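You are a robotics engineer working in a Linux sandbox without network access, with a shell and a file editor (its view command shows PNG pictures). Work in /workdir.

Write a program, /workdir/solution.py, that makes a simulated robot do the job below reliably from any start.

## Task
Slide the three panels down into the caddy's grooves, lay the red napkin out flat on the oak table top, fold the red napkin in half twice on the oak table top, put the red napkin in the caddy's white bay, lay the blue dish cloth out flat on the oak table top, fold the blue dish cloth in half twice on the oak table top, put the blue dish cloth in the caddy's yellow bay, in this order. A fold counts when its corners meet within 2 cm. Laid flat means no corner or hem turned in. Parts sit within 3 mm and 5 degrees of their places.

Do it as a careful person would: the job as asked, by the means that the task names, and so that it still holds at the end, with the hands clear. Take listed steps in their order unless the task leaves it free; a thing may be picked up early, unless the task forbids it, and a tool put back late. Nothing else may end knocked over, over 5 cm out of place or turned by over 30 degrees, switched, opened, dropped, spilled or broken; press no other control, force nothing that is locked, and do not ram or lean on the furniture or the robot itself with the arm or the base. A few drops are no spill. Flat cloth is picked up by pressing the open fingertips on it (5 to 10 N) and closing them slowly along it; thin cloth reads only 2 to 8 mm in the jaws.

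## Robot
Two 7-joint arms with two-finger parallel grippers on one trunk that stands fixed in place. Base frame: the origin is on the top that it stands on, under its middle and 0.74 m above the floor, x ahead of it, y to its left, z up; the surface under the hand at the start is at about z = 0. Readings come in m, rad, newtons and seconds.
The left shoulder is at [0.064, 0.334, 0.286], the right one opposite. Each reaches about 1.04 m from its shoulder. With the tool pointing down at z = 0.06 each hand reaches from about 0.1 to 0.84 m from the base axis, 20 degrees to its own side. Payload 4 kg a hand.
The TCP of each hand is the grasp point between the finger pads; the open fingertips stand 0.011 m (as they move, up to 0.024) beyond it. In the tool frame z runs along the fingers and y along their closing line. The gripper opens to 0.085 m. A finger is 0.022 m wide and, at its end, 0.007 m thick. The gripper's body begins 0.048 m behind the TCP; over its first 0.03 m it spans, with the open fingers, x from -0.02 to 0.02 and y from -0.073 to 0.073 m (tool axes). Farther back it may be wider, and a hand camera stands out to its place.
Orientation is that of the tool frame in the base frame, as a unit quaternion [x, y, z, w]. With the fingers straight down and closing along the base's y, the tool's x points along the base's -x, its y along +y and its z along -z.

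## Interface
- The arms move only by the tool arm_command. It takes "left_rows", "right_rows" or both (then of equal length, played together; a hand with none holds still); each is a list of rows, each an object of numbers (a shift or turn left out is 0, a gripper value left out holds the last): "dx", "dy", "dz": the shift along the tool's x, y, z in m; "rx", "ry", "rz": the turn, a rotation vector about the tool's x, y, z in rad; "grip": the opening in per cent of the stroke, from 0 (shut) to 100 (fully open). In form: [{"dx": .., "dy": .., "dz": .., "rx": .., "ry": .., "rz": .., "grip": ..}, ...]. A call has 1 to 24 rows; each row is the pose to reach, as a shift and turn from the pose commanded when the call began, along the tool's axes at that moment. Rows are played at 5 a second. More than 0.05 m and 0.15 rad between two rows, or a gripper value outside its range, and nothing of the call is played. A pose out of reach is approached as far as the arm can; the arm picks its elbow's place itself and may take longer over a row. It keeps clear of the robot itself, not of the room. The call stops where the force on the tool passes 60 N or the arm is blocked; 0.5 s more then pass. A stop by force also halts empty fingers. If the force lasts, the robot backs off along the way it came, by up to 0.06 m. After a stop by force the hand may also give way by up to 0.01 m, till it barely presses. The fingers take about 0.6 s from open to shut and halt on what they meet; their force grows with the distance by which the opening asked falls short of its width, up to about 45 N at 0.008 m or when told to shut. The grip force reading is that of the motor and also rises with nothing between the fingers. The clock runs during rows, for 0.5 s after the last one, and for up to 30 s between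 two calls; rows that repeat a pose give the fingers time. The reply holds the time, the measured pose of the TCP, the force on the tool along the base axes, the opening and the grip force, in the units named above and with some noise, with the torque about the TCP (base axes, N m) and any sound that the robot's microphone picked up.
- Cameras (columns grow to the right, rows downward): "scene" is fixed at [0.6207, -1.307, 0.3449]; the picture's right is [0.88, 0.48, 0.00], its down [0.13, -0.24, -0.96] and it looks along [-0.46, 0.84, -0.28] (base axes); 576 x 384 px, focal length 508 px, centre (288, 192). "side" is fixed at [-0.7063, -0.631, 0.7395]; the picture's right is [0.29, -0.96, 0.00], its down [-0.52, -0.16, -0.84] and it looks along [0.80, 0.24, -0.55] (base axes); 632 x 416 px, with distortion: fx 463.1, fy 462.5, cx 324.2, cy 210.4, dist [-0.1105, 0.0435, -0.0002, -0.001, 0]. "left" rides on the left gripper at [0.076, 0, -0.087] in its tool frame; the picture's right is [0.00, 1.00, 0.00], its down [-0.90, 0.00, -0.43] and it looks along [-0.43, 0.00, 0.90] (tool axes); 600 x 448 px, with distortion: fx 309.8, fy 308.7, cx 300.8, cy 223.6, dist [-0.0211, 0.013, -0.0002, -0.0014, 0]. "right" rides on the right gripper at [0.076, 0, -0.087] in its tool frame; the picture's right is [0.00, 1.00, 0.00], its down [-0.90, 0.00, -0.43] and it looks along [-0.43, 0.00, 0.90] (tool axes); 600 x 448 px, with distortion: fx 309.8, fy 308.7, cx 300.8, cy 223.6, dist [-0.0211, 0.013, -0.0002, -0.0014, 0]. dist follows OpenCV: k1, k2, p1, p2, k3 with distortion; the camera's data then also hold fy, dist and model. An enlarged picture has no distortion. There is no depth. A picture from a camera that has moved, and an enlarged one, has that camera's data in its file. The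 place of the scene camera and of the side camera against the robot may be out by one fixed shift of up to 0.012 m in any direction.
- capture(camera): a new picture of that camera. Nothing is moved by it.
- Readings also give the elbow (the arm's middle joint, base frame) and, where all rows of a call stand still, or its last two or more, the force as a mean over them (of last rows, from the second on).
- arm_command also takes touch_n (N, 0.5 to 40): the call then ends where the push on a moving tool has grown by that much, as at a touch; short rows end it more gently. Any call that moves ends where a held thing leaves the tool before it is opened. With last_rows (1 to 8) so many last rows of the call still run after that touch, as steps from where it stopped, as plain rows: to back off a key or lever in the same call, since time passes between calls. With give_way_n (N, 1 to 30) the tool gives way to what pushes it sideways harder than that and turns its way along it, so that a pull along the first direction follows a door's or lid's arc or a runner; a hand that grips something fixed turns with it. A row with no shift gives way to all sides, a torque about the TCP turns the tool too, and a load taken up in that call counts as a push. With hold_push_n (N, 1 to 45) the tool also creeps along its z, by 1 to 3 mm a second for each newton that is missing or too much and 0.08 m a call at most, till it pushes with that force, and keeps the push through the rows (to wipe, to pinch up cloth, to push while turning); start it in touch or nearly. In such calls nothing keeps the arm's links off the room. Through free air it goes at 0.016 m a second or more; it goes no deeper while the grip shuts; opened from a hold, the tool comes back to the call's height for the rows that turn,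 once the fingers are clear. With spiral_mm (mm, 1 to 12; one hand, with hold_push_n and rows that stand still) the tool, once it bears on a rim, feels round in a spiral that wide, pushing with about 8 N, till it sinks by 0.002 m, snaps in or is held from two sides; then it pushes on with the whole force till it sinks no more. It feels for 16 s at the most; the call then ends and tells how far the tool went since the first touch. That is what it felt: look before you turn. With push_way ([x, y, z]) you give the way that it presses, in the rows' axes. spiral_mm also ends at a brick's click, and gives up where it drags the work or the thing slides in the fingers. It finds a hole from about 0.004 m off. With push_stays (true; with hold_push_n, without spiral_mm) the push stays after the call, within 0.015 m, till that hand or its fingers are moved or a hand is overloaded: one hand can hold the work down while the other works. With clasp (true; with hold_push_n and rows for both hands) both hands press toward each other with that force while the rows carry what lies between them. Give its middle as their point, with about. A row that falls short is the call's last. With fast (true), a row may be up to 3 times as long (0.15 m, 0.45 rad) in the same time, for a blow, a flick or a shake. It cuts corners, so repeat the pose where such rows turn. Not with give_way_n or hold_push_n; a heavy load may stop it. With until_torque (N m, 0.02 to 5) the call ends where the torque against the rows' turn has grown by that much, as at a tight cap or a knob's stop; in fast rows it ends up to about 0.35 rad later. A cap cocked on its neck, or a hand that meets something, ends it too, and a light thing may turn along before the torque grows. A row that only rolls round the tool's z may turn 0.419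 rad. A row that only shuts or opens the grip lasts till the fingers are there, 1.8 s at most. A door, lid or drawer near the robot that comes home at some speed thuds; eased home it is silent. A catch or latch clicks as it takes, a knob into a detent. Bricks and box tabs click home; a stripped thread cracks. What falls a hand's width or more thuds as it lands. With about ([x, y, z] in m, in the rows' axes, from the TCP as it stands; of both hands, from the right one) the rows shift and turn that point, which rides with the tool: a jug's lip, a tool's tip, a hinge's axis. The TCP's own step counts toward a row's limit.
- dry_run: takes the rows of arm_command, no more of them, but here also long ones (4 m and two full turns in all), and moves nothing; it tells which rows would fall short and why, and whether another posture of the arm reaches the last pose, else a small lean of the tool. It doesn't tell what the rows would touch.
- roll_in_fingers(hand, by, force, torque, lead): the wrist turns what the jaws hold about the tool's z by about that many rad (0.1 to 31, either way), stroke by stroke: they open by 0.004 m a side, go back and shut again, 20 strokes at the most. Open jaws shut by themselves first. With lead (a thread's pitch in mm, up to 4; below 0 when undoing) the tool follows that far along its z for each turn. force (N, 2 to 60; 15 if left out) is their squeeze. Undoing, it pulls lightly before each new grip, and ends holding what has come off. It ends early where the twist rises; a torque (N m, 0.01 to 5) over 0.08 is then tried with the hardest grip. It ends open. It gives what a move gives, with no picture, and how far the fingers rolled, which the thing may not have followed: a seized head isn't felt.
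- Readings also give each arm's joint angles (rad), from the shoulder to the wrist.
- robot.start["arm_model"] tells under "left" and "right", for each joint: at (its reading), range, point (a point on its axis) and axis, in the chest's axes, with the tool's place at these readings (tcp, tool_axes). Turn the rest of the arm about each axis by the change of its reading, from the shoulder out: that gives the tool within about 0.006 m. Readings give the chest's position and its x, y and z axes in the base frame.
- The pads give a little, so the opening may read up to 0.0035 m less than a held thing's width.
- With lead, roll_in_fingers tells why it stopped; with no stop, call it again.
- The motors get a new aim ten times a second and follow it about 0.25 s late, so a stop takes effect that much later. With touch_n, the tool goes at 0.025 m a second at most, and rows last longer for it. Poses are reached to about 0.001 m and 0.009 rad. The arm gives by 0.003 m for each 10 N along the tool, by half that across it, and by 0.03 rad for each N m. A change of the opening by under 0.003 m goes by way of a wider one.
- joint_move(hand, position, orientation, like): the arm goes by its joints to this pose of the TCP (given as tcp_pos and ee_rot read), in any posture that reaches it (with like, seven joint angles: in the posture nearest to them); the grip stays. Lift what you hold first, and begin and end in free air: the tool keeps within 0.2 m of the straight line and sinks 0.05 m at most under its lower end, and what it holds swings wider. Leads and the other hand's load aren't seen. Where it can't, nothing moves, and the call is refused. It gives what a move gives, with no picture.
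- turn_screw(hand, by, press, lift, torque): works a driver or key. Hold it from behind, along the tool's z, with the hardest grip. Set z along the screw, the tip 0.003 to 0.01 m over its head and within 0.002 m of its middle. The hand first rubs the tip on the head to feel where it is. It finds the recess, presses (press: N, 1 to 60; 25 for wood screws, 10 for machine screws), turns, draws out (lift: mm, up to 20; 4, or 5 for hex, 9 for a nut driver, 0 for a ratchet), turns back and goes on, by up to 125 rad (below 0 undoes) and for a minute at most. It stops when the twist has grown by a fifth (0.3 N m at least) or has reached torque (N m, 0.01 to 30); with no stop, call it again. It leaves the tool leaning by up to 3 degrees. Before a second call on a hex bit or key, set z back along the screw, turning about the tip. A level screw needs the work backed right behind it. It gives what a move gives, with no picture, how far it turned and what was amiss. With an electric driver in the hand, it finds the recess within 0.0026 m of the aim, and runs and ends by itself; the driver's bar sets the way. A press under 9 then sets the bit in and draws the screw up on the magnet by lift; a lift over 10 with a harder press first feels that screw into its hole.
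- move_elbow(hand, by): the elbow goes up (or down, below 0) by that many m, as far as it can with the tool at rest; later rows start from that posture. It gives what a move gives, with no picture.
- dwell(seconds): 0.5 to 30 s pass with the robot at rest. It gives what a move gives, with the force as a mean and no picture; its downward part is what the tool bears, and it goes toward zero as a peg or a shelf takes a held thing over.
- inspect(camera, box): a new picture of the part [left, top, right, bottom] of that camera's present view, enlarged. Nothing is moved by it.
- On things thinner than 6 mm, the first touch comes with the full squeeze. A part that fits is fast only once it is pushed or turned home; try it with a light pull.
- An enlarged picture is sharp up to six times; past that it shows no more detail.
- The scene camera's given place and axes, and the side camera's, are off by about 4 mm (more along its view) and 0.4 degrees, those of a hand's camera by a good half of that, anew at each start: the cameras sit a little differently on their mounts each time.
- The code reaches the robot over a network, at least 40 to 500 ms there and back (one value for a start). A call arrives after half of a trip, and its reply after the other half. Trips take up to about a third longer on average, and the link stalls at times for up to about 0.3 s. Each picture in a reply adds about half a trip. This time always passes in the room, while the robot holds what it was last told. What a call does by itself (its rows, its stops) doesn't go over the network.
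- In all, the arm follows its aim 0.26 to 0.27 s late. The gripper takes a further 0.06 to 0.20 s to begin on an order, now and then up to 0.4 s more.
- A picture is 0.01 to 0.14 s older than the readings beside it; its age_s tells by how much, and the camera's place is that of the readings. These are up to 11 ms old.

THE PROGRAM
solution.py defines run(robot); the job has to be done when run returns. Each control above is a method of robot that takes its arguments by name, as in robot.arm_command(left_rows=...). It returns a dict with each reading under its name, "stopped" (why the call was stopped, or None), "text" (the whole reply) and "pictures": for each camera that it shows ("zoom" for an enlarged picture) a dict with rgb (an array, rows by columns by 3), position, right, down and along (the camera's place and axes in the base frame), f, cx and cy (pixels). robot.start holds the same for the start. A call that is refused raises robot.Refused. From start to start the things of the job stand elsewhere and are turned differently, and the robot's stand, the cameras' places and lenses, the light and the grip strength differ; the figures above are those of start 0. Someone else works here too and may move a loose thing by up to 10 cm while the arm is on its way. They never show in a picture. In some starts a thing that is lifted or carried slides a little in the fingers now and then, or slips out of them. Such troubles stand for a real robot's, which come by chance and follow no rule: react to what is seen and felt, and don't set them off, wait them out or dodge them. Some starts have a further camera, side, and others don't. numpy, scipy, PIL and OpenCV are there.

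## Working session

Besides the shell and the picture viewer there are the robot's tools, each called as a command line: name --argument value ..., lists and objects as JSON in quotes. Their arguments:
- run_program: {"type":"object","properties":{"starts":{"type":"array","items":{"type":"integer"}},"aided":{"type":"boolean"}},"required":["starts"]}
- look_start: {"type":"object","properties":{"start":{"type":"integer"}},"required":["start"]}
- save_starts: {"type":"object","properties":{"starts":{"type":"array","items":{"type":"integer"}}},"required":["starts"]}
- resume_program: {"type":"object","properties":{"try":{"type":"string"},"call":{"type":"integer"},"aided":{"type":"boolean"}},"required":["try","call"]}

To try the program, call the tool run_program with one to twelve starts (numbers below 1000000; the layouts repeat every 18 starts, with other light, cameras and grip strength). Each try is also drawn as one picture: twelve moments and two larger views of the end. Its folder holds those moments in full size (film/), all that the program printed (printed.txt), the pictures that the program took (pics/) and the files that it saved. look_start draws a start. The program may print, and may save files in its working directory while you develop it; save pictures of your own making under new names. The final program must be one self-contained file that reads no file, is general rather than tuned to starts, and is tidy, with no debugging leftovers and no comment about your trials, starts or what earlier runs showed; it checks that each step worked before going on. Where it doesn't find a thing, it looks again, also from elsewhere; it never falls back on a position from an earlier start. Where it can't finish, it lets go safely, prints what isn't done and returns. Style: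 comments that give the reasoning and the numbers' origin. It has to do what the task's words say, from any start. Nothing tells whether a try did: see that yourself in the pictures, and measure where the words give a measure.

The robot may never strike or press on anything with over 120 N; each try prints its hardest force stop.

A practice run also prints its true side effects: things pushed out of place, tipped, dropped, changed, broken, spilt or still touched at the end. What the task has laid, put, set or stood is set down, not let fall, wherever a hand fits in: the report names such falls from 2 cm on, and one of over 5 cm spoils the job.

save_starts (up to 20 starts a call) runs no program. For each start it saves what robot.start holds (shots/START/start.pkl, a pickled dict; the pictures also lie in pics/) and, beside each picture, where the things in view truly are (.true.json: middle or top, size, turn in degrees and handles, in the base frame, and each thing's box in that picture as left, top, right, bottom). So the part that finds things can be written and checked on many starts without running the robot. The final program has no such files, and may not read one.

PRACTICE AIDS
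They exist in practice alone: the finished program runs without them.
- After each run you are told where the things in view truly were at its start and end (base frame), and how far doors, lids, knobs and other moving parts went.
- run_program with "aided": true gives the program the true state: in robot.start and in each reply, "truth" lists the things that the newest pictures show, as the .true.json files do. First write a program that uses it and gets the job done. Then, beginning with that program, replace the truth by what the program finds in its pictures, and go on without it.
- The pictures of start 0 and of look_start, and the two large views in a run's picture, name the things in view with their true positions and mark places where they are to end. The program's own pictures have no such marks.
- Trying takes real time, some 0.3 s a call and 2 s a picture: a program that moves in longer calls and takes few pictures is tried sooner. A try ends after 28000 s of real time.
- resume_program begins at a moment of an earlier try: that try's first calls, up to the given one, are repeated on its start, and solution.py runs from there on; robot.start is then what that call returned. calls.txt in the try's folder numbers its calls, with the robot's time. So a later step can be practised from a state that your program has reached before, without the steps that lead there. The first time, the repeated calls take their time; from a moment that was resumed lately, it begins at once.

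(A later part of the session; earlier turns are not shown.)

```bash
cd /workdir; cat src/a_core.py
```

```text
from itertools import combinations, product

import cv2
import numpy as np
from scipy.optimize import least_squares, minimize
from scipy.spatial.transform import Rotation

# ---------------------------------------------------------------------------------------------
# Geometry. Metres, radians and newtons, in the base frame.
# ---------------------------------------------------------------------------------------------

HANDS = ('left', 'right')
OTHER = {'left': 'right', 'right': 'left'}
SIDE = {'left': 1, 'right': -1}
BASE = {'left': np.array([0.06, 0.33]), 'right': np.array([0.06, -0.33])}    # the arms' first axes
SHOULDER_Z, UPPER_ARM, FOREARM, HAND = 0.286, 0.42, 0.314, 0.31              # from the arm model
CAMERA = np.array([0.076, 0.0, -0.087])      # the hand camera in the tool frame
TIP = 0.025                                  # TCP height at which half-shut fingertips touch the table
STROKE = 0.085
EMPTY = 0.0005                               # shut jaws read up to 0.3 mm, one layer of cloth 0.7 mm
WALL_X = 0.70                                # a wall stands behind the table's far edge
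CRUISE = 0.17                                # TCP height that clears everything on the table
UPRIGHT = np.zeros(2)
X, Y = np.array([1.0, 0.0]), np.array([0.0, 1.0])
WORK = np.array([0.41, 0.0])                 # the middle of the free oak that both hands reach


class Trouble(Exception):
    """A move did not go as planned; the step that asked for it lets go and looks again."""


class GiveUp(Exception):
    """A step has used up its attempts."""


def unit(v):
    v = np.asarray(v, float)
    return v / (np.linalg.norm(v) + 1e-12)


def norm(v):
    return float(np.linalg.norm(v))


def perp(v):
    return np.array([-v[1], v[0]])


def heading(v):
    return float(np.arctan2(v[1], v[0]))


def direction(angle):
    return np.array([np.cos(angle), np.sin(angle)])


def wrap(angle, period=2 * np.pi):
    return (angle + period / 2) % period - period / 2


def turned(v, angle):
    return np.cos(angle) * np.asarray(v) + np.sin(angle) * perp(v)


def at(xy, z):
    return np.array([xy[0], xy[1], z], float)


class Pose:
    """A hand's pose: TCP, yaw, lean and jaw opening (None holds the last one).

    At yaw 0 the jaws close along y and the camera is on the -x side. The lean is a level vector
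    that points the way the wrist is tipped; its length is the angle from the vertical."""

    def __init__(self, p, yaw, lean=UPRIGHT, gap=None):
        self.p, self.yaw, self.lean, self.gap = np.array(p, float), yaw, np.array(lean, float), gap

    @property
    def R(self):
        tip = Rotation.from_rotvec(at(perp(self.lean), 0)) * Rotation.from_rotvec([0, 0, self.yaw])
        return tip.as_matrix() @ np.diag([-1.0, 1.0, -1.0])

    @classmethod
    def from_axes(cls, p, R, gap=None):
        pose = cls(p, 0.0, unit(-R[:2, 2]) * np.arccos(np.clip(-R[2, 2], -1, 1)), gap)
        return pose.but(yaw=-Rotation.from_matrix(pose.R.T @ R).as_rotvec()[2])

    def but(self, xy=None, z=None, shift=(0, 0), rise=0.0, **changes):
        p = at(self.p if xy is None else xy, self.p[2] if z is None else z) + at(shift, rise)
        return Pose(**{'p': p, 'yaw': self.yaw, 'lean': self.lean, 'gap': self.gap, **changes})

    def toward(self, other, f):
        return Pose(self.p + f * (other.p - self.p), self.yaw + f * (other.yaw - self.yaw),
                    self.lean + f * (other.lean - self.lean), other.gap)


def finger_length(gap):
    """How far the fingertips stand beyond the TCP: they swing on 57 mm links, back by 13 mm when open."""
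    return 0.0245 - 0.057 * (1 - np.sqrt(1 - (gap / 0.114 - 0.09) ** 2))


def fingertips(xy, height, yaw, lean=UPRIGHT, gap=None):
    """The pose that puts the fingertips over xy, that high above the table."""
    pose = Pose(at(xy, height), yaw, lean, gap)
    return pose.but(p=pose.p - finger_length(gap or 0.0) * pose.R[:, 2])


def wrist(pose):
    return pose.p - HAND * pose.R[:, 2]


def elbow(hand, pose):
    """The arm carries its elbow up."""
    shoulder = at(BASE[hand], SHOULDER_Z)
    span, u = norm(wrist(pose) - shoulder), unit(wrist(pose) - shoulder)
    along = np.clip((UPPER_ARM ** 2 - FOREARM ** 2 + span ** 2) / (2 * span), -UPPER_ARM, UPPER_ARM)
    return shoulder + along * u + np.sqrt(UPPER_ARM ** 2 - along ** 2) * unit([0, 0, 1] - u[2] * u)


def bearing(hand, pose):
    return heading(wrist(pose)[:2] - BASE[hand])


def yaw_range(hand, pose):
    """The last joint has one turn of travel, which ends where the camera faces the arm's base."""
    return bearing(hand, pose) + 0.17, bearing(hand, pose) + 2 * np.pi - 0.17


def joint_angles(hand, pose):
    """The posture with the elbow up, exact for a hand that leans in the arm's plane."""
    upper, fore = elbow(hand, pose) - at(BASE[hand], SHOULDER_Z), wrist(pose) - elbow(hand, pose)
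    turn = bearing(hand, pose)
    bends = [np.arccos(np.clip(unit(a) @ unit(b), -1, 1)) for a, b in ((upper, fore), (fore, pose.R[:, 2]))]
    return [-SIDE[hand] * turn, np.arctan2(upper[:2] @ direction(turn), upper[2]), 0.0, bends[0], 0.0, bends[1],
            SIDE[hand] * (turn + np.pi - pose.yaw)]


def reachable(hand, pose, slack=0.0):
    """The elbow's range keeps the wrist 0.25 to 0.72 m from the shoulder, and the wrist bends by 2.04 rad at most."""
    low, high = yaw_range(hand, pose)
    far = max(wrist(pose)[0] + 0.06, (pose.p + pose.R @ CAMERA)[0] + 0.04)
    near = min(norm(p[:2] - BASE[hand]) for p in (pose.p, wrist(pose)))
    span = norm(wrist(pose) - at(BASE[hand], SHOULDER_Z))
    return (0.26 < span < 0.71 and near > 0.13 and far < WALL_X and low - slack <= pose.yaw <= high + slack
            and joint_angles(hand, pose)[5] < 2.02)


def ease(hand, pose):
    """How far the wrist is from the end of its reach, and from where the arm starts to twist."""
    return min(0.71 - norm(wrist(pose) - at(BASE[hand], SHOULDER_Z)), norm(wrist(pose)[:2] - BASE[hand]) - 0.25)


def round_base(hand, a, b):
    """Waypoints from a to b. A wide swing keeps 0.4 m from the arm's base: nearer in, the arm twists its elbow aside."""
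    turn = bearing(hand, b) - bearing(hand, a)
    way = []
    for f in (0.1, 0.3, 0.5, 0.7, 0.9):
        pose = a.toward(b, f)
        offset, least = wrist(pose)[:2] - BASE[hand], min(0.4, 0.45 * abs(turn)) * (1.0 if 0.2 < f < 0.8 else 0.85)
        way.append(pose if norm(offset) > least else pose.but(shift=least * direction(bearing(hand, a) + f * turn) - offset))
    return way + [b]


def yaws_for(hand, xy, closing, lean=UPRIGHT, z=TIP):
    """The yaws at which the hand can stand at xy with its jaws closing along the given line."""
    yaws = heading(closing) + np.pi / 2 + np.pi * np.arange(-3, 4)
    return [yaw for yaw in yaws if reachable(hand, Pose(at(xy, z), yaw, lean))]


# Spheres (x, y, z, radius; tool frame) round fingers, knuckles, wrist and camera housing.
HAND_BALLS = np.array([
    [0, 0.03, -0.005, 0.02], [0, -0.03, -0.005, 0.02], [0, 0.047, -0.06, 0.027], [0, -0.047, -0.06, 0.027],
    [0, 0, -0.1, 0.045], [0, 0, -0.15, 0.047], [0, 0, -0.2, 0.047], [0, 0, -0.25, 0.047], [0, 0, -0.31, 0.06],
    [0.078, 0, -0.095, 0.04], [0.055, 0.028, -0.165, 0.027], [0.055, -0.028, -0.165, 0.027]])


def arm_balls(hand, pose):
    """Spheres along a whole arm."""
    w, e, shoulder = wrist(pose), elbow(hand, pose), at(BASE[hand], SHOULDER_Z)
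    t = np.linspace(0, 1, 7)[1:, None]
    centres = np.vstack([pose.p + HAND_BALLS[:, :3] @ pose.R.T, w + (e - w) * t, e + (shoulder - e) * t])
    return centres, np.r_[HAND_BALLS[:, 3], [0.048] * 12]


def clearance(poses):
    """The least distance between the two arms. The robot's own guard leaves out the hand cameras."""
    (a, ra), (b, rb) = (arm_balls(hand, poses[hand]) for hand in HANDS)
    return (np.linalg.norm(a[:, None] - b[None], axis=2) - ra[:, None] - rb[None]).min()


# ---------------------------------------------------------------------------------------------
# Moving the arms
# ---------------------------------------------------------------------------------------------

# Well inside the table's edges, so that whatever still hangs from a finger would land on the table.
PARKED = {'left': Pose([0.40, 0.24, 0.3], 1.25 * np.pi, gap=STROKE),
          'right': Pose([0.42, -0.3, 0.3], 0.75 * np.pi, gap=STROKE)}
ASIDE = {'left': PARKED['left'].but(xy=(0.38, 0.46)), 'right': PARKED['right'].but(xy=(0.42, -0.46))}      # out of the other arm's way


def stand_aside(hand, yaw):
    return ASIDE[hand].but(yaw=np.clip(yaw, *yaw_range(hand, ASIDE[hand])), gap=None)


class Arms:
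    """Turns waypoints in the base frame into arm_command rows and keeps the latest readings."""

    def __init__(self, robot):
        self.robot, self.reading = robot, robot.start
        self.camera_error, self.oak = {}, {}

    def call(self, control, **arguments):
        try:
            reply = getattr(self.robot, control)(**arguments)
        except self.robot.Refused as refusal:
            raise Trouble('%s refused: %s' % (control, refusal))
        if 'left_tcp_pos' in reply:
            self.reading = reply
        dev_call(self, control, reply)  #DEV
        return reply

    def width(self, hand):
        return self.reading[hand + '_gripper_width']

    def holding(self):
        return [hand for hand in HANDS if self.width(hand) > EMPTY and self.reading[hand + '_grip_force'] > 5]

    def force(self, hand):
        return np.array(self.reading.get(hand + '_mean force', self.reading[hand + '_ft_force']), float)

    def frame(self, hand):
        return np.array(self.reading[hand + '_tcp_pos'], float), Rotation.from_quat(self.reading[hand + '_ee_rot']).as_matrix()

    def pose(self, hand):
        pose = Pose.from_axes(*self.frame(hand))
        # The last joint's reading tells which of the yaws a full turn apart this one is.
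        rough = bearing(hand, pose) + np.pi - SIDE[hand] * self.reading[hand + '_joint angles'][6]
        return pose.but(yaw=rough + wrap(pose.yaw - rough))

    def tips(self, hand):
        p, R = self.frame(hand)
        return p + finger_length(self.width(hand)) * R[:, 2]

    def poses(self):
        return {hand: self.pose(hand) for hand in HANDS}

    @staticmethod
    def rows_between(start, ways, step):
        """Cuts waypoints (a pose or a list for each hand) into rows within the 0.05 m, 0.15 rad limit."""
        ways = {hand: way if isinstance(way, list) else [way] for hand, way in ways.items()}
        rows, now = [], start
        for k in range(max(map(len, ways.values()))):
            goal = {hand: way[min(k, len(way) - 1)] for hand, way in ways.items()}
            count = max(max(norm(g.p - now[h].p) / step, np.hypot(g.yaw - now[h].yaw, norm(g.lean - now[h].lean)) / 0.13)
                        for h, g in goal.items())
            count = max(1, int(np.ceil(count)))
            rows += [{h: now[h].toward(g, i / count) for h, g in goal.items()} for i in range(1, count + 1)]
            now = goal
        return rows

    @staticmethod
    def keeps_apart(start, rows, room):
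        """True if the arms stay that far apart, or at least come no nearer than they start."""
        room = min(room, clearance(start) - 0.003)
        return all(clearance({**start, **row}) >= room for row in rows)

    @staticmethod
    def apart(poses, each):
        away = each * unit((poses['left'].p - poses['right'].p)[:2])
        return {hand: poses[hand].but(shift=SIDE[hand] * away) for hand in HANDS}

    def move(self, ways, step=0.04, **options):
        """Plays the waypoints at `step` metres a row (5 rows a second). Returns True if a touch ended it."""
        rows = self.rows_between(self.poses(), ways, step)
        if not self.keeps_apart(self.poses(), rows, 0.005):
            raise Trouble('the arms would meet')
        while rows:
            part = rows[:int(np.ceil(len(rows) / np.ceil(len(rows) / 24)))]
            holding = self.holding()
            commands = {hand + '_rows': [self.row(hand, row[hand]) for row in part] for hand in ways}
            stopped = self.call('arm_command', **commands, **options)['stopped']
            off = [max(norm(self.pose(hand).p - row[hand].p) for hand in ways) for row in part]
            if stopped and 'as much as was asked' in stopped:
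                return True
            if stopped and 'left the tool' in stopped and holding and holding == self.holding():
                # A loop of cloth has only slid down to one layer: go on from where the hands stand.
                rows = rows[min(int(np.argmin(off)) + 1, len(rows) - 1):]
                rows = self.rows_between(self.poses(), rows[0], step) + rows[1:]
            elif stopped or (off[-1] > (0.015 if len(part) == len(rows) else 0.05) and 'hold_push_n' not in options):
                raise Trouble(stopped or 'a hand fell short')
            else:
                rows = rows[len(part):]
        return False

    def row(self, hand, pose):
        p, R = self.frame(hand)
        values = np.r_[R.T @ (pose.p - p), Rotation.from_matrix(R.T @ pose.R).as_rotvec()]
        row = dict(zip(('dx', 'dy', 'dz', 'rx', 'ry', 'rz'), map(float, values)))
        if pose.gap is not None:
            row['grip'] = float(np.clip(100 * pose.gap / STROKE, 0, 100))
        return row

    def travel(self, goals):
        """Takes the hands up, across and to their goals, in the first order that keeps the arms apart."""
        now = self.poses()
        up = {h: now[h].but(z=max(now[h].p[2], CRUISE)) for h in HANDS}
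        over = {h: g.but(z=max(g.p[2], CRUISE)) for h, g in goals.items()}
        over = {**up, **over}
        ends = [{**over, **goals}] if any(g.p[2] < CRUISE for g in goals.values()) else []
        if clearance(over) < 0.04:      # hands that end side by side come together last
            ends, over = [over] + ends, self.apart(over, 0.04)
        aside, swung = ({h: stand_aside(h, poses[h].yaw) for h in HANDS} for poses in (up, over))
        plans = [[over]]
        for first in HANDS:
            second = OTHER[first]
            plans.append([{first: over[first], second: up[second]}, over])
            plans.append([{first: up[first], second: aside[second]}, {first: over[first], second: swung[second]}, over])
        plans += [[aside, swung, {first: over[first], OTHER[first]: swung[OTHER[first]]}, over] for first in HANDS]
        lift = [up] if any(now[h].p[2] < CRUISE - 0.005 for h in HANDS) else []
        room = min(0.03, min(map(clearance, [over] + ends)) - 0.003)
        options = []
        for plan in plans:
            ways = {h: [stage[h] for stage in lift] for h in HANDS}
            for a, b in zip([up] + plan, plan):
                swings = any(abs(bearing(h, b[h]) - bearing(h, a[h])) > 0.5 for h in HANDS)
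                ways = {h: ways[h] + (round_base(h, a[h], b[h]) if swings else [b[h]]) for h in HANDS}
            ways = {h: ways[h] + [stage[h] for stage in ends] for h in HANDS}
            rows = self.rows_between(now, ways, 0.045)
            if self.keeps_apart(now, rows, room):
                options.append((len(rows), ways))
                if plan is plans[0]:
                    break
        if not options and clearance(now) < 0.04:
            self.move({h: pose.but(rise=0.02) for h, pose in self.apart(now, 0.03).items()}, step=0.02)
            return self.travel(goals)
        if not options:
            raise Trouble('no way past the other arm')
        self.move(min(options, key=lambda option: option[0])[1], step=0.045)

    def untwist(self, hand, pose):
        """The arm picks its elbow's place itself. If that has wandered aside, goes to the pose with the elbow up."""
        angles = self.reading[hand + '_joint angles']
        if abs(angles[2]) > 1.5 or norm(self.reading[hand + '_elbow'] - elbow(hand, self.pose(hand))) > 0.12:
            say('UNTWIST', hand, angles)  #DEV
            self.call('joint_move', hand=hand, position=pose.p.tolist(), orientation=Rotation.from_matrix(pose.R).as_quat().tolist(),
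                      like=[float(angle) for angle in joint_angles(hand, pose)])
            say('UNTWISTED', self.reading[hand + '_joint angles'])  #DEV

    def park(self):
        """Takes the empty hands up and aside, also from a posture in which plain rows fall short."""
        try:
            self.travel({hand: PARKED[hand].but(gap=None) for hand in HANDS})
        except Trouble as trouble:
            say('PARK', trouble)  #DEV
        for hand in HANDS:
            self.untwist(hand, PARKED[hand])

    def picture(self, camera, box=None):
        if box is None:
            picture = self.call('capture', camera=camera)['pictures'][camera]
        else:
            picture = self.call('inspect', camera=camera, box=[int(v) for v in box])['pictures']['zoom']
        # A camera's first picture is a wide one; a later close-up may show too little oak to go by.
        own = oak_tints(picture['rgb'])
        first = self.oak.setdefault(camera, own)
        oak = (first[0], first[1], max(first[2], own[2]))      # the exposure adapts from picture to picture
        return corrected({**picture, 'oak': oak}, self.camera_error.get(camera, np.zeros(6)))

    def look_down(self, hand, xy, height, yaw):
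        """A picture from above xy, or as near to there as the arm gets. The frame's upper part is clear of the fingers."""
        gap = None if hand in self.holding() else STROKE
        views = (Pose(at(xy + pull * unit(PARKED[hand].p[:2] - xy), height), yaw + turn, 0.2 * direction(yaw + turn), gap)
                 for pull in np.arange(0, 0.6, 0.02) for turn in np.pi * np.array([0, 1, -1, 0.5, -0.5]))
        pose = next(pose for pose in (view.but(p=view.p - view.R @ CAMERA) for view in views) if reachable(hand, pose))
        self.travel({hand: pose, OTHER[hand]: PARKED[OTHER[hand]]})
        self.untwist(hand, pose)
        self.untwist(OTHER[hand], PARKED[OTHER[hand]])
        self.move({hand: pose})      # one row at rest, so that picture and readings agree
        return self.picture(hand, [122, 0, 478, 266])

    def bear(self, hand, way, push, step=0.04):
        """Plays the waypoints while the tool keeps up that push straight down."""
        self.move({hand: way}, step, hold_push_n=push, push_way=(-self.frame(hand)[1][2]).tolist())
```

```bash
cd /workdir; cat src/e_cloth.py
```

```text
# ---------------------------------------------------------------------------------------------
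# Cloth
# ---------------------------------------------------------------------------------------------

CLOTH = 0.275                    # a cloth's side, measured in pictures
PINCH = 0.05                     # the opening from which a pinch starts
TABLE = ((0.41, 0.0), (0.37, 0.25), (0.35, -0.8), (0.45, -0.42), (0.15, -0.6), (0.15, 0.0), (0.1, -0.85))      # views of all of it


def turned_in(quad):
    """The corners that do not lie out. Bowed hems leave true corners up to 9 mm short of the fitted ones."""
    return np.flatnonzero((quad.missing > 0.011) | (quad.missing > 0.006) & (quad.blunt > 0.014))


def neat_folds(cloth):
    """0 for a cloth that lies flat, 1 or 2 if it is neatly halved that often, else None."""
    quad = cloth.quad()
    if quad is None:
        return None
    short, long = np.sort(quad.sides).reshape(2, 2)
    if short.min() > CLOTH - 0.01 and quad.bulge < 0.005 and not len(turned_in(quad)):
        return 0
    # Corners 20 mm apart would make the folded cloth 10 mm wider.
    if short.max() < CLOTH / 2 + 0.012 and short.min() > CLOTH / 2 - 0.015 and quad.bulge < 0.008 and np.abs(quad.missing).max() < 0.015:
        return 1 if long.min() > CLOTH - 0.012 else 2 if long.max() < CLOTH / 2 + 0.018 else None
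    return None


class ClothJob:
    """Lays one cloth flat, folds it twice and puts it away."""

    def __init__(self, arms, panels, colour):
        self.arms, self.panels, self.colour = arms, panels, colour
        self.place = WORK            # where the cloth should be
        self.folds = -1              # the folds seen since it last lay flat; -1 till then
        self.let_go_at, self.strokes = [], []
        self.widest, self.stalls, self.lifts, self.was_wide = 0.0, 0, 0, False
        self.dice = np.random.default_rng(0)

    # Looking

    def view(self, xy):
        far = abs(xy[1]) > 0.5
        picture = self.arms.look_down('left' if xy[1] > 0.15 else 'right', xy, 0.5 if far else 0.6, np.pi / 2 if far else np.pi)
        cloth = Cloth(TopView(picture, xy, 0.27), self.colour)
        cloth.name = keep(picture, self.colour + DEV.pop('tag', '')); draw(cloth)  #DEV
        return cloth

    def look(self):
        """The cloth from above: where it should be, else anywhere on the table."""
        for xy in (self.place, *TABLE):
            cloth = self.view(np.array(xy))
            for _ in range(2):
                if cloth.area and cloth.cut_off:
                    cloth = self.view(cloth.centre)
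            if cloth.area and not cloth.cut_off:
                return cloth
            if (cloth.area or xy is TABLE[-1]) and self.unhook():
                raise Trouble('the cloth hung on a finger')
            if cloth.area:
                return cloth
        raise GiveUp('it is not to be seen')

    def hooked(self, hand):
        """Whether the dye shows just beyond the shut fingers at two places further apart than the cloth is wide."""
        for xy in (WORK + 0.24 * SIDE[hand] * Y, WORK - 0.1 * (X + SIDE[hand] * Y)):
            self.arms.travel({hand: Pose(at(xy, 0.36), np.pi, gap=0.0), OTHER[hand]: ASIDE[OTHER[hand]]})
            picture = self.arms.picture(hand, [220, 190, 380, 310])
            if dye_mask(picture['rgb'], picture['oak'], self.colour).mean() < 0.1:
                return False
        return True

    def unhook(self):
        """Now and then the cloth stays caught on an open finger. The other hand holds it down, to pull it off."""
        hand = next(filter(self.hooked, HANDS), None)
        if hand is not None:
            side, pin = SIDE[hand] * Y, fingertips(WORK, 0, np.pi, gap=0.0)
            self.arms.move({hand: [Pose(at(WORK - 0.15 * side, 0.38), np.pi), Pose(at(WORK + 0.17 * side, 0.04), np.pi)]})
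            self.arms.travel({OTHER[hand]: pin.but(rise=0.05), hand: self.arms.pose(hand)})
            self.touch_down({OTHER[hand]: pin})
            self.arms.move({OTHER[hand]: [self.arms.pose(OTHER[hand])] * 5}, hold_push_n=10, push_stays=True)
            self.arms.move({hand: PARKED[hand]}, step=0.02)
        return hand is not None

    # Taking hold and letting go

    def touch_down(self, poses):
        """From free air down to the table, gently for the last centimetre."""
        self.arms.move({h: p.but(rise=0.011) for h, p in poses.items()}, step=0.02)
        self.arms.move({h: p.but(rise=-0.012) for h, p in poses.items()}, step=0.004, touch_n=3)

    def shut(self, poses, rise=0.0, **options):
        """Shuts the jaws slowly from the poses' openings, with the fingertips kept at their height."""
        now = self.arms.poses()
        self.arms.move({h: [fingertips(self.arms.tips(h), self.arms.tips(h)[2] + rise, now[h].yaw, now[h].lean, p.gap * f)
                            for f in (1, *np.linspace(1, 0, 8), 0)] for h, p in poses.items()}, **options)
        state(self.arms, 'pinched')  #DEV
        if any(self.arms.width(hand) < EMPTY for hand in poses):
            raise Trouble('a pinch missed')

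    def pinch(self, poses):
        """Presses the open fingertips on the cloth and shuts them along it."""
        self.touch_down(poses)
        self.shut(poses, hold_push_n=7)

    def hover(self, poses, height=0.04):
        """Takes the hands over their poses; a hand without one goes aside."""
        idle = {hand: stand_aside(hand, self.arms.pose(hand).yaw) for hand in HANDS}
        self.arms.travel({**idle, **{hand: pose.but(rise=height) for hand, pose in poses.items()}})

    def let_go(self, hands, gap=0.03):
        now = self.arms.poses()
        self.let_go_at = [now[hand].p[:2] for hand in hands]
        self.arms.move({h: [now[h].but(gap=gap * f) for f in (0.33, 0.67, 1, 1)] + [now[h].but(z=max(now[h].p[2], CRUISE), gap=gap)]
                        for h in hands})

    def free_hands(self):
        """After trouble: a cloth that still hangs from a hand is laid on the work place."""
        holding = self.arms.holding()
        keeps = [hand for hand in holding if self.arms.pose(hand).p[2] > 0.07][:1]
        if holding != keeps:
            self.let_go([hand for hand in holding if hand not in keeps])
        for hand in keeps:
            self.trail(hand)
        self.arms.park()

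    # Laying flat

    def trail(self, hand):
        """Draws the cloth that hangs from one hand across the work place, which shakes out the heap."""
        yaw, side = np.clip(self.arms.pose(hand).yaw, 0.4 * np.pi, 1.55 * np.pi), SIDE[hand] * Y
        self.hover({hand: Pose(at(WORK + 0.2 * side, 0.4), yaw)}, 0.0)
        self.arms.move({hand: Pose(at(WORK - 0.18 * side, 0.032), yaw)}, step=0.035)
        self.let_go([hand], PINCH)

    def pinch_at(self, hand, xy, closing):
        """The pinch at xy, on the table or a bay's floor, if the hand reaches it clear of caddy, panels and stand."""
        around = [self.panels.caddy, self.panels.stand] + self.panels.known()
        ground = min(self.panels.caddy.height(xy), FLOOR)
        for lean in np.outer((0, 0.25, 0.45), unit(xy - BASE[hand])):
            for yaw in sorted(yaws_for(hand, xy, closing, lean), key=lambda yaw: abs(yaw - np.pi)):
                pose = fingertips(xy, ground, yaw, lean, PINCH)
                body = pose.p + gripper_points(PINCH + 0.01) @ pose.R.T
                heights = np.max([thing.height(body[:, :2]) for thing in around if thing], 0)
                if abs(unit(lean) @ closing) < 0.3 and not (heights > np.maximum(body[:, 2], ground)).any():
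                    return pose
        return None

    def drag_out(self, cloth):
        """Takes the cloth by a corner, or else anywhere, and trails it over the work place.

        The tip that hung lowest, and so lies farthest from where the cloth was let go, is a true corner."""
        # With both fingers on the cloth, a pinch takes the top layer alone; that undoes a fold.
        inset = 0.021 + 0.013 * (bool(self.let_go_at) and self.dice.random() < 0.5)
        spots = [(tip.quality + (12 * min(norm(tip.p - p) for p in self.let_go_at) + 0.3 * self.dice.random() if self.let_go_at else
                                 8 * cloth.view.sample(cloth.depth, tip.p + 0.06 * tip.inward) + 0.1 * self.dice.random()),
                  tip.p + inset * tip.inward, tip.inward) for tip in cloth.tips()]
        spots += [(cloth.view.sample(cloth.depth, xy) - 1, xy, direction(self.dice.uniform(0, np.pi)))
                  for xy in self.dice.choice(cloth.points, 200)]
        hands = sorted(HANDS, key=lambda hand: norm(cloth.centre - BASE[hand]))
        grips = ((hand, self.pinch_at(hand, xy, closing)) for _, xy, closing in sorted(spots, key=lambda spot: -spot[0]) for hand in hands)
        hand, grip = next((pair for pair in grips if pair[1]), (None, None))
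        if grip is None:
            raise GiveUp('it lies out of reach')
        draw(cloth, [(grip.p[:2], perp(direction(grip.yaw)), PINCH)], 'drag')  #DEV
        self.hover({hand: grip})
        self.pinch({hand: grip})
        self.place = WORK
        if self.panels.caddy.height(grip.p[:2]) and self.arms.move({hand: grip.but(z=0.12, gap=None)}, touch_n=6):
            self.let_go([hand])
            raise Trouble('the cloth is caught in the caddy')
        way = [grip.but(z=0.13, gap=None)]
        if grip.p[1] < self.panels.caddy.xy[1] - BEAM:      # round the caddy's far end, so that it neither snags nor can fall in
            lane = max(0.52, self.panels.caddy.xy[0] + 0.34)
            yaw = np.clip(grip.yaw, 0.4 * np.pi, 1.55 * np.pi)
            way += [Pose([lane - 0.09, -0.76, 0.28], yaw), Pose([lane, -0.6, 0.33], yaw), Pose([lane, -0.35, 0.38], yaw)]
        self.arms.move({hand: way})
        self.trail(hand)

    def corner_pairs(self, cloth):
        """Pairs of tips, best first: a hem's length apart, with all the cloth to one side of them."""
        tips, pairs = cloth.tips(), []
        # What the fingers just held is often still bunched; what hung free has opened. Chance gets out of ruts.
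        scores = [0.5 * tip.quality - 0.15 * any(norm(tip.p - p) < 0.06 for p in self.let_go_at)
                  + min(0.03 * self.lifts, 0.2) * self.dice.random() for tip in tips]
        for (a, first), (b, second) in combinations(zip(tips, scores), 2):
            length = norm(a.p - b.p) / CLOTH
            aside = (cloth.points - a.p) @ perp(unit(a.p - b.p))
            astride = min((aside > 0.01).mean(), (aside < -0.01).mean())
            if 0.5 < length < 1.3:
                pairs.append((min(length, 0.95) - 4 * max(0, length - 1.04) - 2.5 * astride + first + second, a, b))
        return [pair[1:] for pair in sorted(pairs, key=lambda pair: -pair[0])]

    @staticmethod
    def lifting_rows(grips, body, flip):
        """Up from two pinches to where the cloth hangs free, turning the line between the hands to y.

        `body` is the side, +x or -x, to which the cloth would then lie from the hands."""
        middle, half = (grips['left'].p + grips['right'].p)[:2] / 2, (grips['left'].p - grips['right'].p)[:2] / 2
        turn = wrap(np.pi / 2 - heading(half))
        start, count = WORK + (-body if flip else body) * 0.18 * X, int(max(9 + 4 * flip, abs(turn) / 0.1 + 4))
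        ways, twist = {}, 0.0
        for hand, grip in grips.items():
            ranges = np.array([yaw_range(hand, Pose(at(WORK + (x, 0.12 * SIDE[hand]), 0), 0)) for x in (-0.18, 0.18)])
            wanted = grip.yaw + turn + flip * body * SIDE[hand] * np.pi / 2      # the corners must point to the new side
            yaw = np.clip(wanted, ranges[:, 0].max(), ranges[:, 1].min())
            ways[hand], twist = [], twist + abs(yaw - wanted)
            for i in range(1, count + 1):
                done = max(0, (i - 3) / (count - 3))
                xy = middle + (start - middle) * i / count + SIDE[hand] * 0.96 * turned(half, turn * done)
                ways[hand].append(Pose(at(xy, TIP + 0.32 * min(1, i / 8)), grip.yaw + (yaw - grip.yaw) * done))
        return ways, abs(turn), twist

    def plan_lift(self, cloth, a, b, flip):
        """The cheapest way to take two tips in two hands, as (grips, rows), or None."""
        plans = []
        for left, right in ((a, b), (b, a)):
            body = -np.sign((cloth.centre - left.p) @ perp(left.p - right.p))
            choices = [[fingertips(tip.p + 0.021 * tip.inward, 0, yaw, gap=PINCH) for yaw in yaws_for(hand, tip.p + 0.021 * tip.inward, tip.inward)]
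                       for hand, tip in zip(HANDS, (left, right))]
            for pair in product(*choices):
                grips = dict(zip(HANDS, pair))
                ways, turn, twist = self.lifting_rows(grips, body, flip)
                if turn < 2.1 and all(reachable(h, pose, 0.1) for h in HANDS for pose in ways[h][2::3]):
                    stages = [grips, {h: grips[h].but(z=CRUISE) for h in HANDS}] + [{h: ways[h][i] for h in HANDS} for i in (3, 6, -1)]
                    room = min(map(clearance, stages))
                    plans += [(0.5 * turn + 2 * twist + 20 * max(0, 0.05 - room), grips, ways)] * int(room > 0.015)
        return min(plans, key=lambda plan: plan[0])[1:] if plans else None

    def spread(self, cloth, flip):
        """Lifts the cloth by two corners, draws the hem taut and lays it down trailing, with `flip` on its other face."""
        arms, self.lifts = self.arms, self.lifts + 1
        plan = next(filter(None, (self.plan_lift(cloth, a, b, flip) for a, b in self.corner_pairs(cloth)[:4])), None)
        if plan is None:
            return self.drag_out(cloth)
        grips, ways = plan
        draw(cloth, [(g.p[:2], perp(direction(g.yaw)), PINCH) for g in grips.values()], 'flip' * flip)  #DEV
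        self.hover(grips)
        self.pinch(grips)
        self.place, start = WORK, ways['left'][-1].p[0]
        arms.move(ways, step=0.048)
        if not arms.move({h: ways[h][-1].but(xy=(start, WORK[1] + SIDE[h] * 0.17)) for h in HANDS}, step=0.004, touch_n=2):
            raise Trouble('a corner has slipped')
        now, way = arms.poses(), np.sign(WORK[0] - start)
        half = (now['left'].p[1] - now['right'].p[1]) / 2 - 0.003
        path = ((-0.18, 0.285), (0.075, 0.025), (0.105, 0.02), (0.115, 0.007))      # 45 degrees down, so it rolls out without slack
        arms.move({h: [fingertips(WORK + (way * x, SIDE[h] * half), z, now[h].yaw) for x, z in path] for h in HANDS}, step=0.03)
        self.let_go(HANDS)

    def iron(self, corner, inward, missing, stroke):
        """One finger pins the cloth on its diagonal while the other opens toward the corner.

        To 'plough', it starts behind a flap that lies on top and skims 2 mm high, which turns the flap
        out. To 'draw', it starts on the cloth next to the tip and pulls the last bend straight."""
        if stroke != 'draw':
            reach = 2 * missing + 0.026
            last = min(reach - 0.006, 0.083)
            steps = [(gap, 0.002) for gap in np.linspace(0.012, last, int(last / 0.006) - 1)] + [(last, 0.0)]
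        else:
            reach = min(missing + 0.052, 0.09)
            first = reach - missing - 0.012
            steps = [(gap, 0.0005) for gap in np.linspace(first, min(first + missing, 0.083), int(missing / 0.004) + 2)]
        pin, plans = corner + (reach + 0.0035) * inward, []      # a fingertip's middle is 3.5 mm from its pad
        for hand in HANDS:
            for yaw in yaws_for(hand, pin, inward):
                way = [fingertips(pin - (gap / 2 + 0.0035) * inward, (gap / 2 + 0.007) * high / (gap + 0.007), yaw,
                                  high / (gap + 0.007) * inward, gap) for gap, high in steps]
                now = self.arms.pose(hand)
                if all(reachable(hand, pose) for pose in way):
                    plans.append((abs(yaw - now.yaw) + 10 * norm(now.p[:2] - pin) - 10 * SIDE[hand] * (pin - WORK)[1], hand, way))
        if not plans:
            raise Trouble('the corner is out of reach')
        _, hand, way = min(plans, key=lambda plan: plan[0])
        self.hover({hand: way[0]})
        self.touch_down({hand: way[0]})
        rise = self.arms.pose(hand).p[2] - way[0].p[2]
        self.arms.move({hand: [pose.but(rise=rise) for pose in way[:1] + way + way[-1:] * 2]}, hold_push_n=5)
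        self.arms.move({hand: [self.arms.pose(hand).but(rise=rise) for rise in (0.01, 0.055)]}, step=0.03)

    @staticmethod
    def faults(quad, stroke):
        """Where that stroke is due: for each place the hem's true position, the way in, and how much is missing."""
        if stroke != 'hems':
            return [(quad.corners[i], quad.inward[i], quad.missing[i]) for i in turned_in(quad)]
        # The outline doesn't tell which of two opposite hems is turned in, and a stroke at the wrong one does no harm.
        faults = []
        for i, share in product(range(4), (0.5, 0.07, 0.93)):
            short = CLOTH - (1 - share) * quad.sides[i - 1] - share * quad.sides[(i + 1) % 4]
            inward = perp(unit(quad.edges[i]))
            faults += [(quad.corners[i] + share * quad.edges[i] - short * inward, inward, short)] * int(short > 0.016)
        return faults

    def flatten(self, cloth):
        """One step toward flat. The corners that were held end tucked under; flipped, they curl up and can be ironed out."""
        quad, strokes, self.strokes = cloth.quad(), self.strokes, []
        wide = quad is not None and cloth.area > 0.8 * CLOTH ** 2 and quad.sides.min() > 0.225 and quad.missing.max() < 0.05
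        for k, stroke in enumerate(strokes if wide else []):
            if self.faults(quad, stroke):
                DEV['tag'] = stroke  #DEV
                for fault in self.faults(quad, stroke):
                    self.iron(*fault, stroke)
                self.strokes = strokes[k + 1:]
                return
        self.stalls = 0 if wide or cloth.area > self.widest + 0.004 else self.stalls + 1
        self.widest = cloth.area if wide or self.stalls == 2 else max(self.widest, cloth.area)
        if norm(cloth.centre - WORK) > 0.2 or self.stalls == 2:
            DEV['tag'] = 'drag'  #DEV
            self.drag_out(cloth)
            self.widest = 0.0
        else:
            flip = bool(wide and (cloth.area > 0.88 * CLOTH ** 2 or self.was_wide))
            DEV['tag'] = 'flip' if flip else 'spread'  #DEV
            self.spread(cloth, flip)
            self.strokes = ['hems', 'plough', 'draw', 'plough', 'draw'] * flip
        self.was_wide = wide

    # Folding

    @staticmethod
    def plan_fold(quad, line, insets, splay, way):
        """Both hands on the fold line, that far in from its two ends, and their path: (merit, grips, lifts, lays) or None.

        Close together, the hands must splay, that is lean apart."""
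        line, breadth, length = quad.axis(line)
        top, offsets = length / 2 + 0.025, {1: breadth / 2 - insets[0], -1: breadth / 2 - insets[1]}
        plans = []
        for end in (1, -1):      # the end that the left hand takes
            out = {h: end * SIDE[h] * line for h in HANDS}
            arm = {h: offsets[end * SIDE[h]] * out[h] for h in HANDS}
            for yaws in product(*(yaws_for(h, quad.centre + arm[h], perp(line), splay * out[h]) for h in HANDS)):
                yaw = dict(zip(HANDS, yaws))

                def hands(centre, z, turn=0.0, lean=UPRIGHT, gap=None):
                    return {h: fingertips(centre + turned(arm[h], turn), z, yaw[h] + turn, splay * turned(out[h], turn) + lean, gap) for h in HANDS}
                grips, start = hands(quad.centre, 0, gap=PINCH), WORK - 0.13 * way
                turn = wrap(heading(way) - heading(perp(line)), np.pi)
                lifts = [hands(quad.centre + f * (start - quad.centre), top, f * turn) for f in np.linspace(0, 1, 7)]
                lays = [hands(start + x * way, z, turn, lean * way) for x, z, lean in ((0.01, top - 0.03, 0), (0.14, 0.019, 0.5), (0.17, 0.013, 0.5))]
                stages = [grips] + lifts[::3] + lays
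                room = min(map(clearance, stages))
                if room > 0.012 and all(reachable(h, stage[h]) for stage in stages for h in HANDS):
                    margin = min(ease(h, stage[h]) for stage in stages for h in HANDS)
                    plans.append((min(room, 0.04) + min(margin, 0.06) - 0.015 * abs(turn), grips, lifts, lays))
        return max(plans, key=lambda plan: plan[0], default=None)

    def pinch_both_layers(self, grips, first):
        """A pinch takes the top layer alone, except at the first fold, where the two are one.

        So the hand there goes first and raises a tent. The other shuts round the tent's ridge without pressing."""
        arms, second = self.arms, OTHER[first]
        out = unit((grips[first].p - grips[second].p)[:2])
        foot = grips[second].p + finger_length(PINCH) * grips[second].R[:, 2]
        around = fingertips(foot, 0, grips[second].yaw, grips[second].lean - self.alpha * out, 0.06)
        self.hover({first: grips[first], second: around})
        arms.move({first: grips[first].but(rise=0.011), second: around.but(rise=0.014)}, step=0.02)
        self.pinch({first: grips[first]})
        span = norm((arms.tips(first) - foot)[:2])
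        arms.move({first: [fingertips(foot[:2] + np.sqrt(span ** 2 - z ** 2) * out, z, grips[first].yaw, grips[first].lean)
                           for z in (0.017, 0.034, 0.05)]}, step=0.01)
        if self.touch:
            self.touch_down({second: around.but(rise=0.003)})
            say('touched %.4f' % arms.tips(second)[2], np.round(arms.force(second), 1))  #DEV
            self.shut({second: around}, 0.0015)
        else:
            arms.move({second: around.but(rise=0.0022 + 0.011 * np.sin(norm(around.lean)))}, step=0.01)
            self.shut({second: around})

    def fold(self, cloth):
        """Lifts the cloth by its fold line, so that the halves hang even, and lays it down trailing.

        The first fold comes to lie on the left and the second on the far side, so the hands work side by side after it."""
        arms, quad, way = self.arms, cloth.quad(), X if self.folds else Y
        plans = [self.plan_fold(quad, Y, (0.018, 0.042), 0.26, way)] if self.folds else \
            [self.plan_fold(quad, line, (0.022, 0.022), 0.0, way) for line in (X, Y)]
        plan = max(filter(None, plans), key=lambda plan: plan[0], default=None)
        if plan is None:
            self.folds = -1
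            return self.spread(cloth, False)
        _, grips, lifts, lays = plan
        draw(cloth, [(g.p[:2], perp(direction(g.yaw)), PINCH) for g in grips.values()])  #DEV
        if self.folds:
            self.pinch_both_layers(grips, 'left')
        else:
            self.hover(grips)
            self.pinch(grips)
        arms.move({h: [stage[h] for stage in lifts] for h in HANDS}, step=0.03)
        state(arms, 'lifted'); peek(arms, (arms.tips('left') + arms.tips('right')) / 2 - [0, 0, 0.06], 0.17, 'zhang')  #DEV
        arms.move({h: [stage[h] for stage in lays] for h in HANDS}, step=0.02)
        # Opened a little, the rear finger tips the pinched ridge forward on its way out.
        arms.move({h: [pose.but(gap=0.013), pose.but(gap=0.021), pose.but(shift=0.035 * way, rise=0.03),
                       pose.but(shift=0.035 * way, z=CRUISE, lean=lifts[-1][h].lean)] for h, pose in lays[-1].items()}, step=0.02)
        self.let_go_at = [WORK + 0.07 * (Y + self.folds * X)]

    # Putting away

    def take_folded(self, cloth):
        """Leaves all four layers clamped in the right hand, at the middle of the second fold.

        No finger gets under cloth that lies flat, so the left hand first raises that fold by the end where all layers meet."""
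        arms, quad = self.arms, cloth.quad()
        i = np.argmax(quad.edges @ Y)
        along, side = unit(quad.edges[i]), -perp(unit(quad.edges[i]))
        spots = {'left': quad.corners[i] + quad.edges[i] - 0.016 * along - 0.019 * side,
                 'right': quad.corners[i] + quad.edges[i] / 2 - 0.004 * along - 0.002 * side}
        choices = [[fingertips(spots[h], 0, yaw, 0.33 * SIDE[h] * along, gap) for yaw in yaws_for(h, spots[h], side, 0.33 * SIDE[h] * along)]
                   for h, gap in zip(HANDS, (PINCH, 0.06))]
        grips = max((dict(zip(HANDS, pair)) for pair in product(*choices)), key=clearance, default=None)
        if grips is None or clearance(grips) < 0.012:
            self.folds = -1
            raise Trouble('the folded cloth lies out of reach')
        draw(cloth, [(spots[h], side, grips[h].gap) for h in HANDS])  #DEV
        self.hover(grips, 0.05)
        self.pinch({'left': grips['left']})
        arms.move({'left': arms.pose('left').but(rise=0.04, shift=0.006 * side)}, step=0.01)
        arms.move({'right': grips['right'].but(rise=0.009)}, step=0.01)
        self.shut({'right': grips['right']})
        arms.move({'right': arms.pose('right').but(rise=0.025)}, step=0.01)
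        left = arms.pose('left')
        arms.move({'left': [left.but(gap=0.015), left.but(gap=0.025), left.but(shift=0.05 * along, rise=0.03),
                            left.but(shift=0.16 * along, z=CRUISE)]}, step=0.02)
        arms.move({'right': arms.pose('right').but(z=0.22, lean=UPRIGHT)}, step=0.025)

    def put_away(self, cloth):
        """Carries the folded cloth to its bay and lays it in, trailing."""
        arms = self.arms

        def bay_pose(x, z):
            """Across the caddy and away from the arm's base, with the wrist tipped that way."""
            caddy = self.panels.caddy
            way = -perp(direction(wrap(caddy.yaw, np.pi)))
            return fingertips(caddy.bay(self.colour) + x * way, FLOOR + z, np.pi + wrap(caddy.yaw, np.pi), 0.42 * way)

        self.take_folded(cloth)
        peek(arms, arms.pose('right').p - [0, 0, 0.07], 0.13, 'zcarry')  #DEV
        arms.travel({'right': bay_pose(-0.06, 0.2), 'left': PARKED['left']})
        arms.move({'right': [bay_pose(-0.06, 0.2)] * 2})
        picture = arms.picture('right')
        show(picture, 'zhover', True); say('hover', self.panels.caddy.edge_points(picture, 4)[3])  #DEV
        if self.panels.caddy.edge_points(picture, 4)[3] < 0.3:
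            self.panels.look_at_caddy()
            arms.travel({'right': bay_pose(-0.06, 0.2)})
        self.place = self.panels.caddy.bay(self.colour)
        # The hem hangs 117 mm below the fingertips and lands first; the hand then comes down at 45 degrees.
        arms.move({'right': [bay_pose(-0.068, 0.142), bay_pose(-0.068, 0.12), bay_pose(0.035, 0.02), bay_pose(0.05, 0.014)]}, step=0.015)
        state(arms, 'in bay')  #DEV
        arms.move({'right': [bay_pose(0.05, 0.014).but(gap=gap) for gap in (0.015, 0.028, 0.028)] + [bay_pose(0.072, 0.04), bay_pose(0.072, 0.15)]}, step=0.02)

    def is_put_away(self):
        """True if all the dye lies inside the bay, in a patch of the folded cloth's size."""
        caddy, bay = self.panels.caddy, self.panels.caddy.bay(self.colour)
        picture = self.arms.look_down('right', bay, 0.5, np.pi / 2)
        view = TopView(picture, bay, 0.2, FLOOR + 0.005)
        dye = opened(view.redrawn(dye_mask(picture['rgb'], picture['oak'], self.colour)), 2)
        cv2.imwrite(keep(picture, self.colour + 'bay'), view.rgb[:, :, ::-1])  #DEV
        peek(self.arms, at(bay, FLOOR), 0.13, 'zbay', 'right')  #DEV
        if dye.sum() * view.scale ** 2 < 0.008:
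            return False
        points = view.place(np.argwhere(dye)[:, ::-1]) - bay
        extent = max(np.abs(points @ caddy.along).max(), np.abs(points @ perp(caddy.along)).max())
        sides = cv2.minAreaRect(points.astype(np.float32))[1]
        say('BAY extent %.0f sides %.0f %.0f' % (1e3 * extent, 1e3 * sides[0], 1e3 * sides[1]), 'middle', f3(points.mean(0)))  #DEV
        return True

    def advance(self):
        """Looks, and takes the step that is due. Each fold counts only if the one before was seen to be neat."""
        if self.place is not WORK and self.is_put_away():
            return True
        cloth = self.look()
        folds = self.neat_folds(cloth)
        self.folds = folds if folds is not None and folds <= self.folds + 1 else -1
        report(cloth, self); dev_guard()  #DEV
        if 'fold' in cloth.name: peek(self.arms, at(cloth.centre - 0.05 * Y, 0), 0.13 if cloth.area < 0.03 else 0.19, 'zlow')  #DEV
        if self.folds < 0:
            self.flatten(cloth)
        elif self.folds < 2:
            DEV['tag'] = 'fold%d' % (self.folds + 1)  #DEV
            self.fold(cloth)
        else:
            self.put_away(cloth)
        return False

    def neat_folds(self, cloth):
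        return neat_folds(cloth)

    def run(self):
        upset = False
        for _ in range(80):
            try:
                if upset:
                    self.free_hands()
                upset = False
                if self.advance():
                    return
            except Trouble as trouble:
                say('TROUBLE', trouble); state(self.arms); dev_guard(trouble)  #DEV
                upset = True
        raise GiveUp('it has not come to lie in its bay, neatly folded')
```

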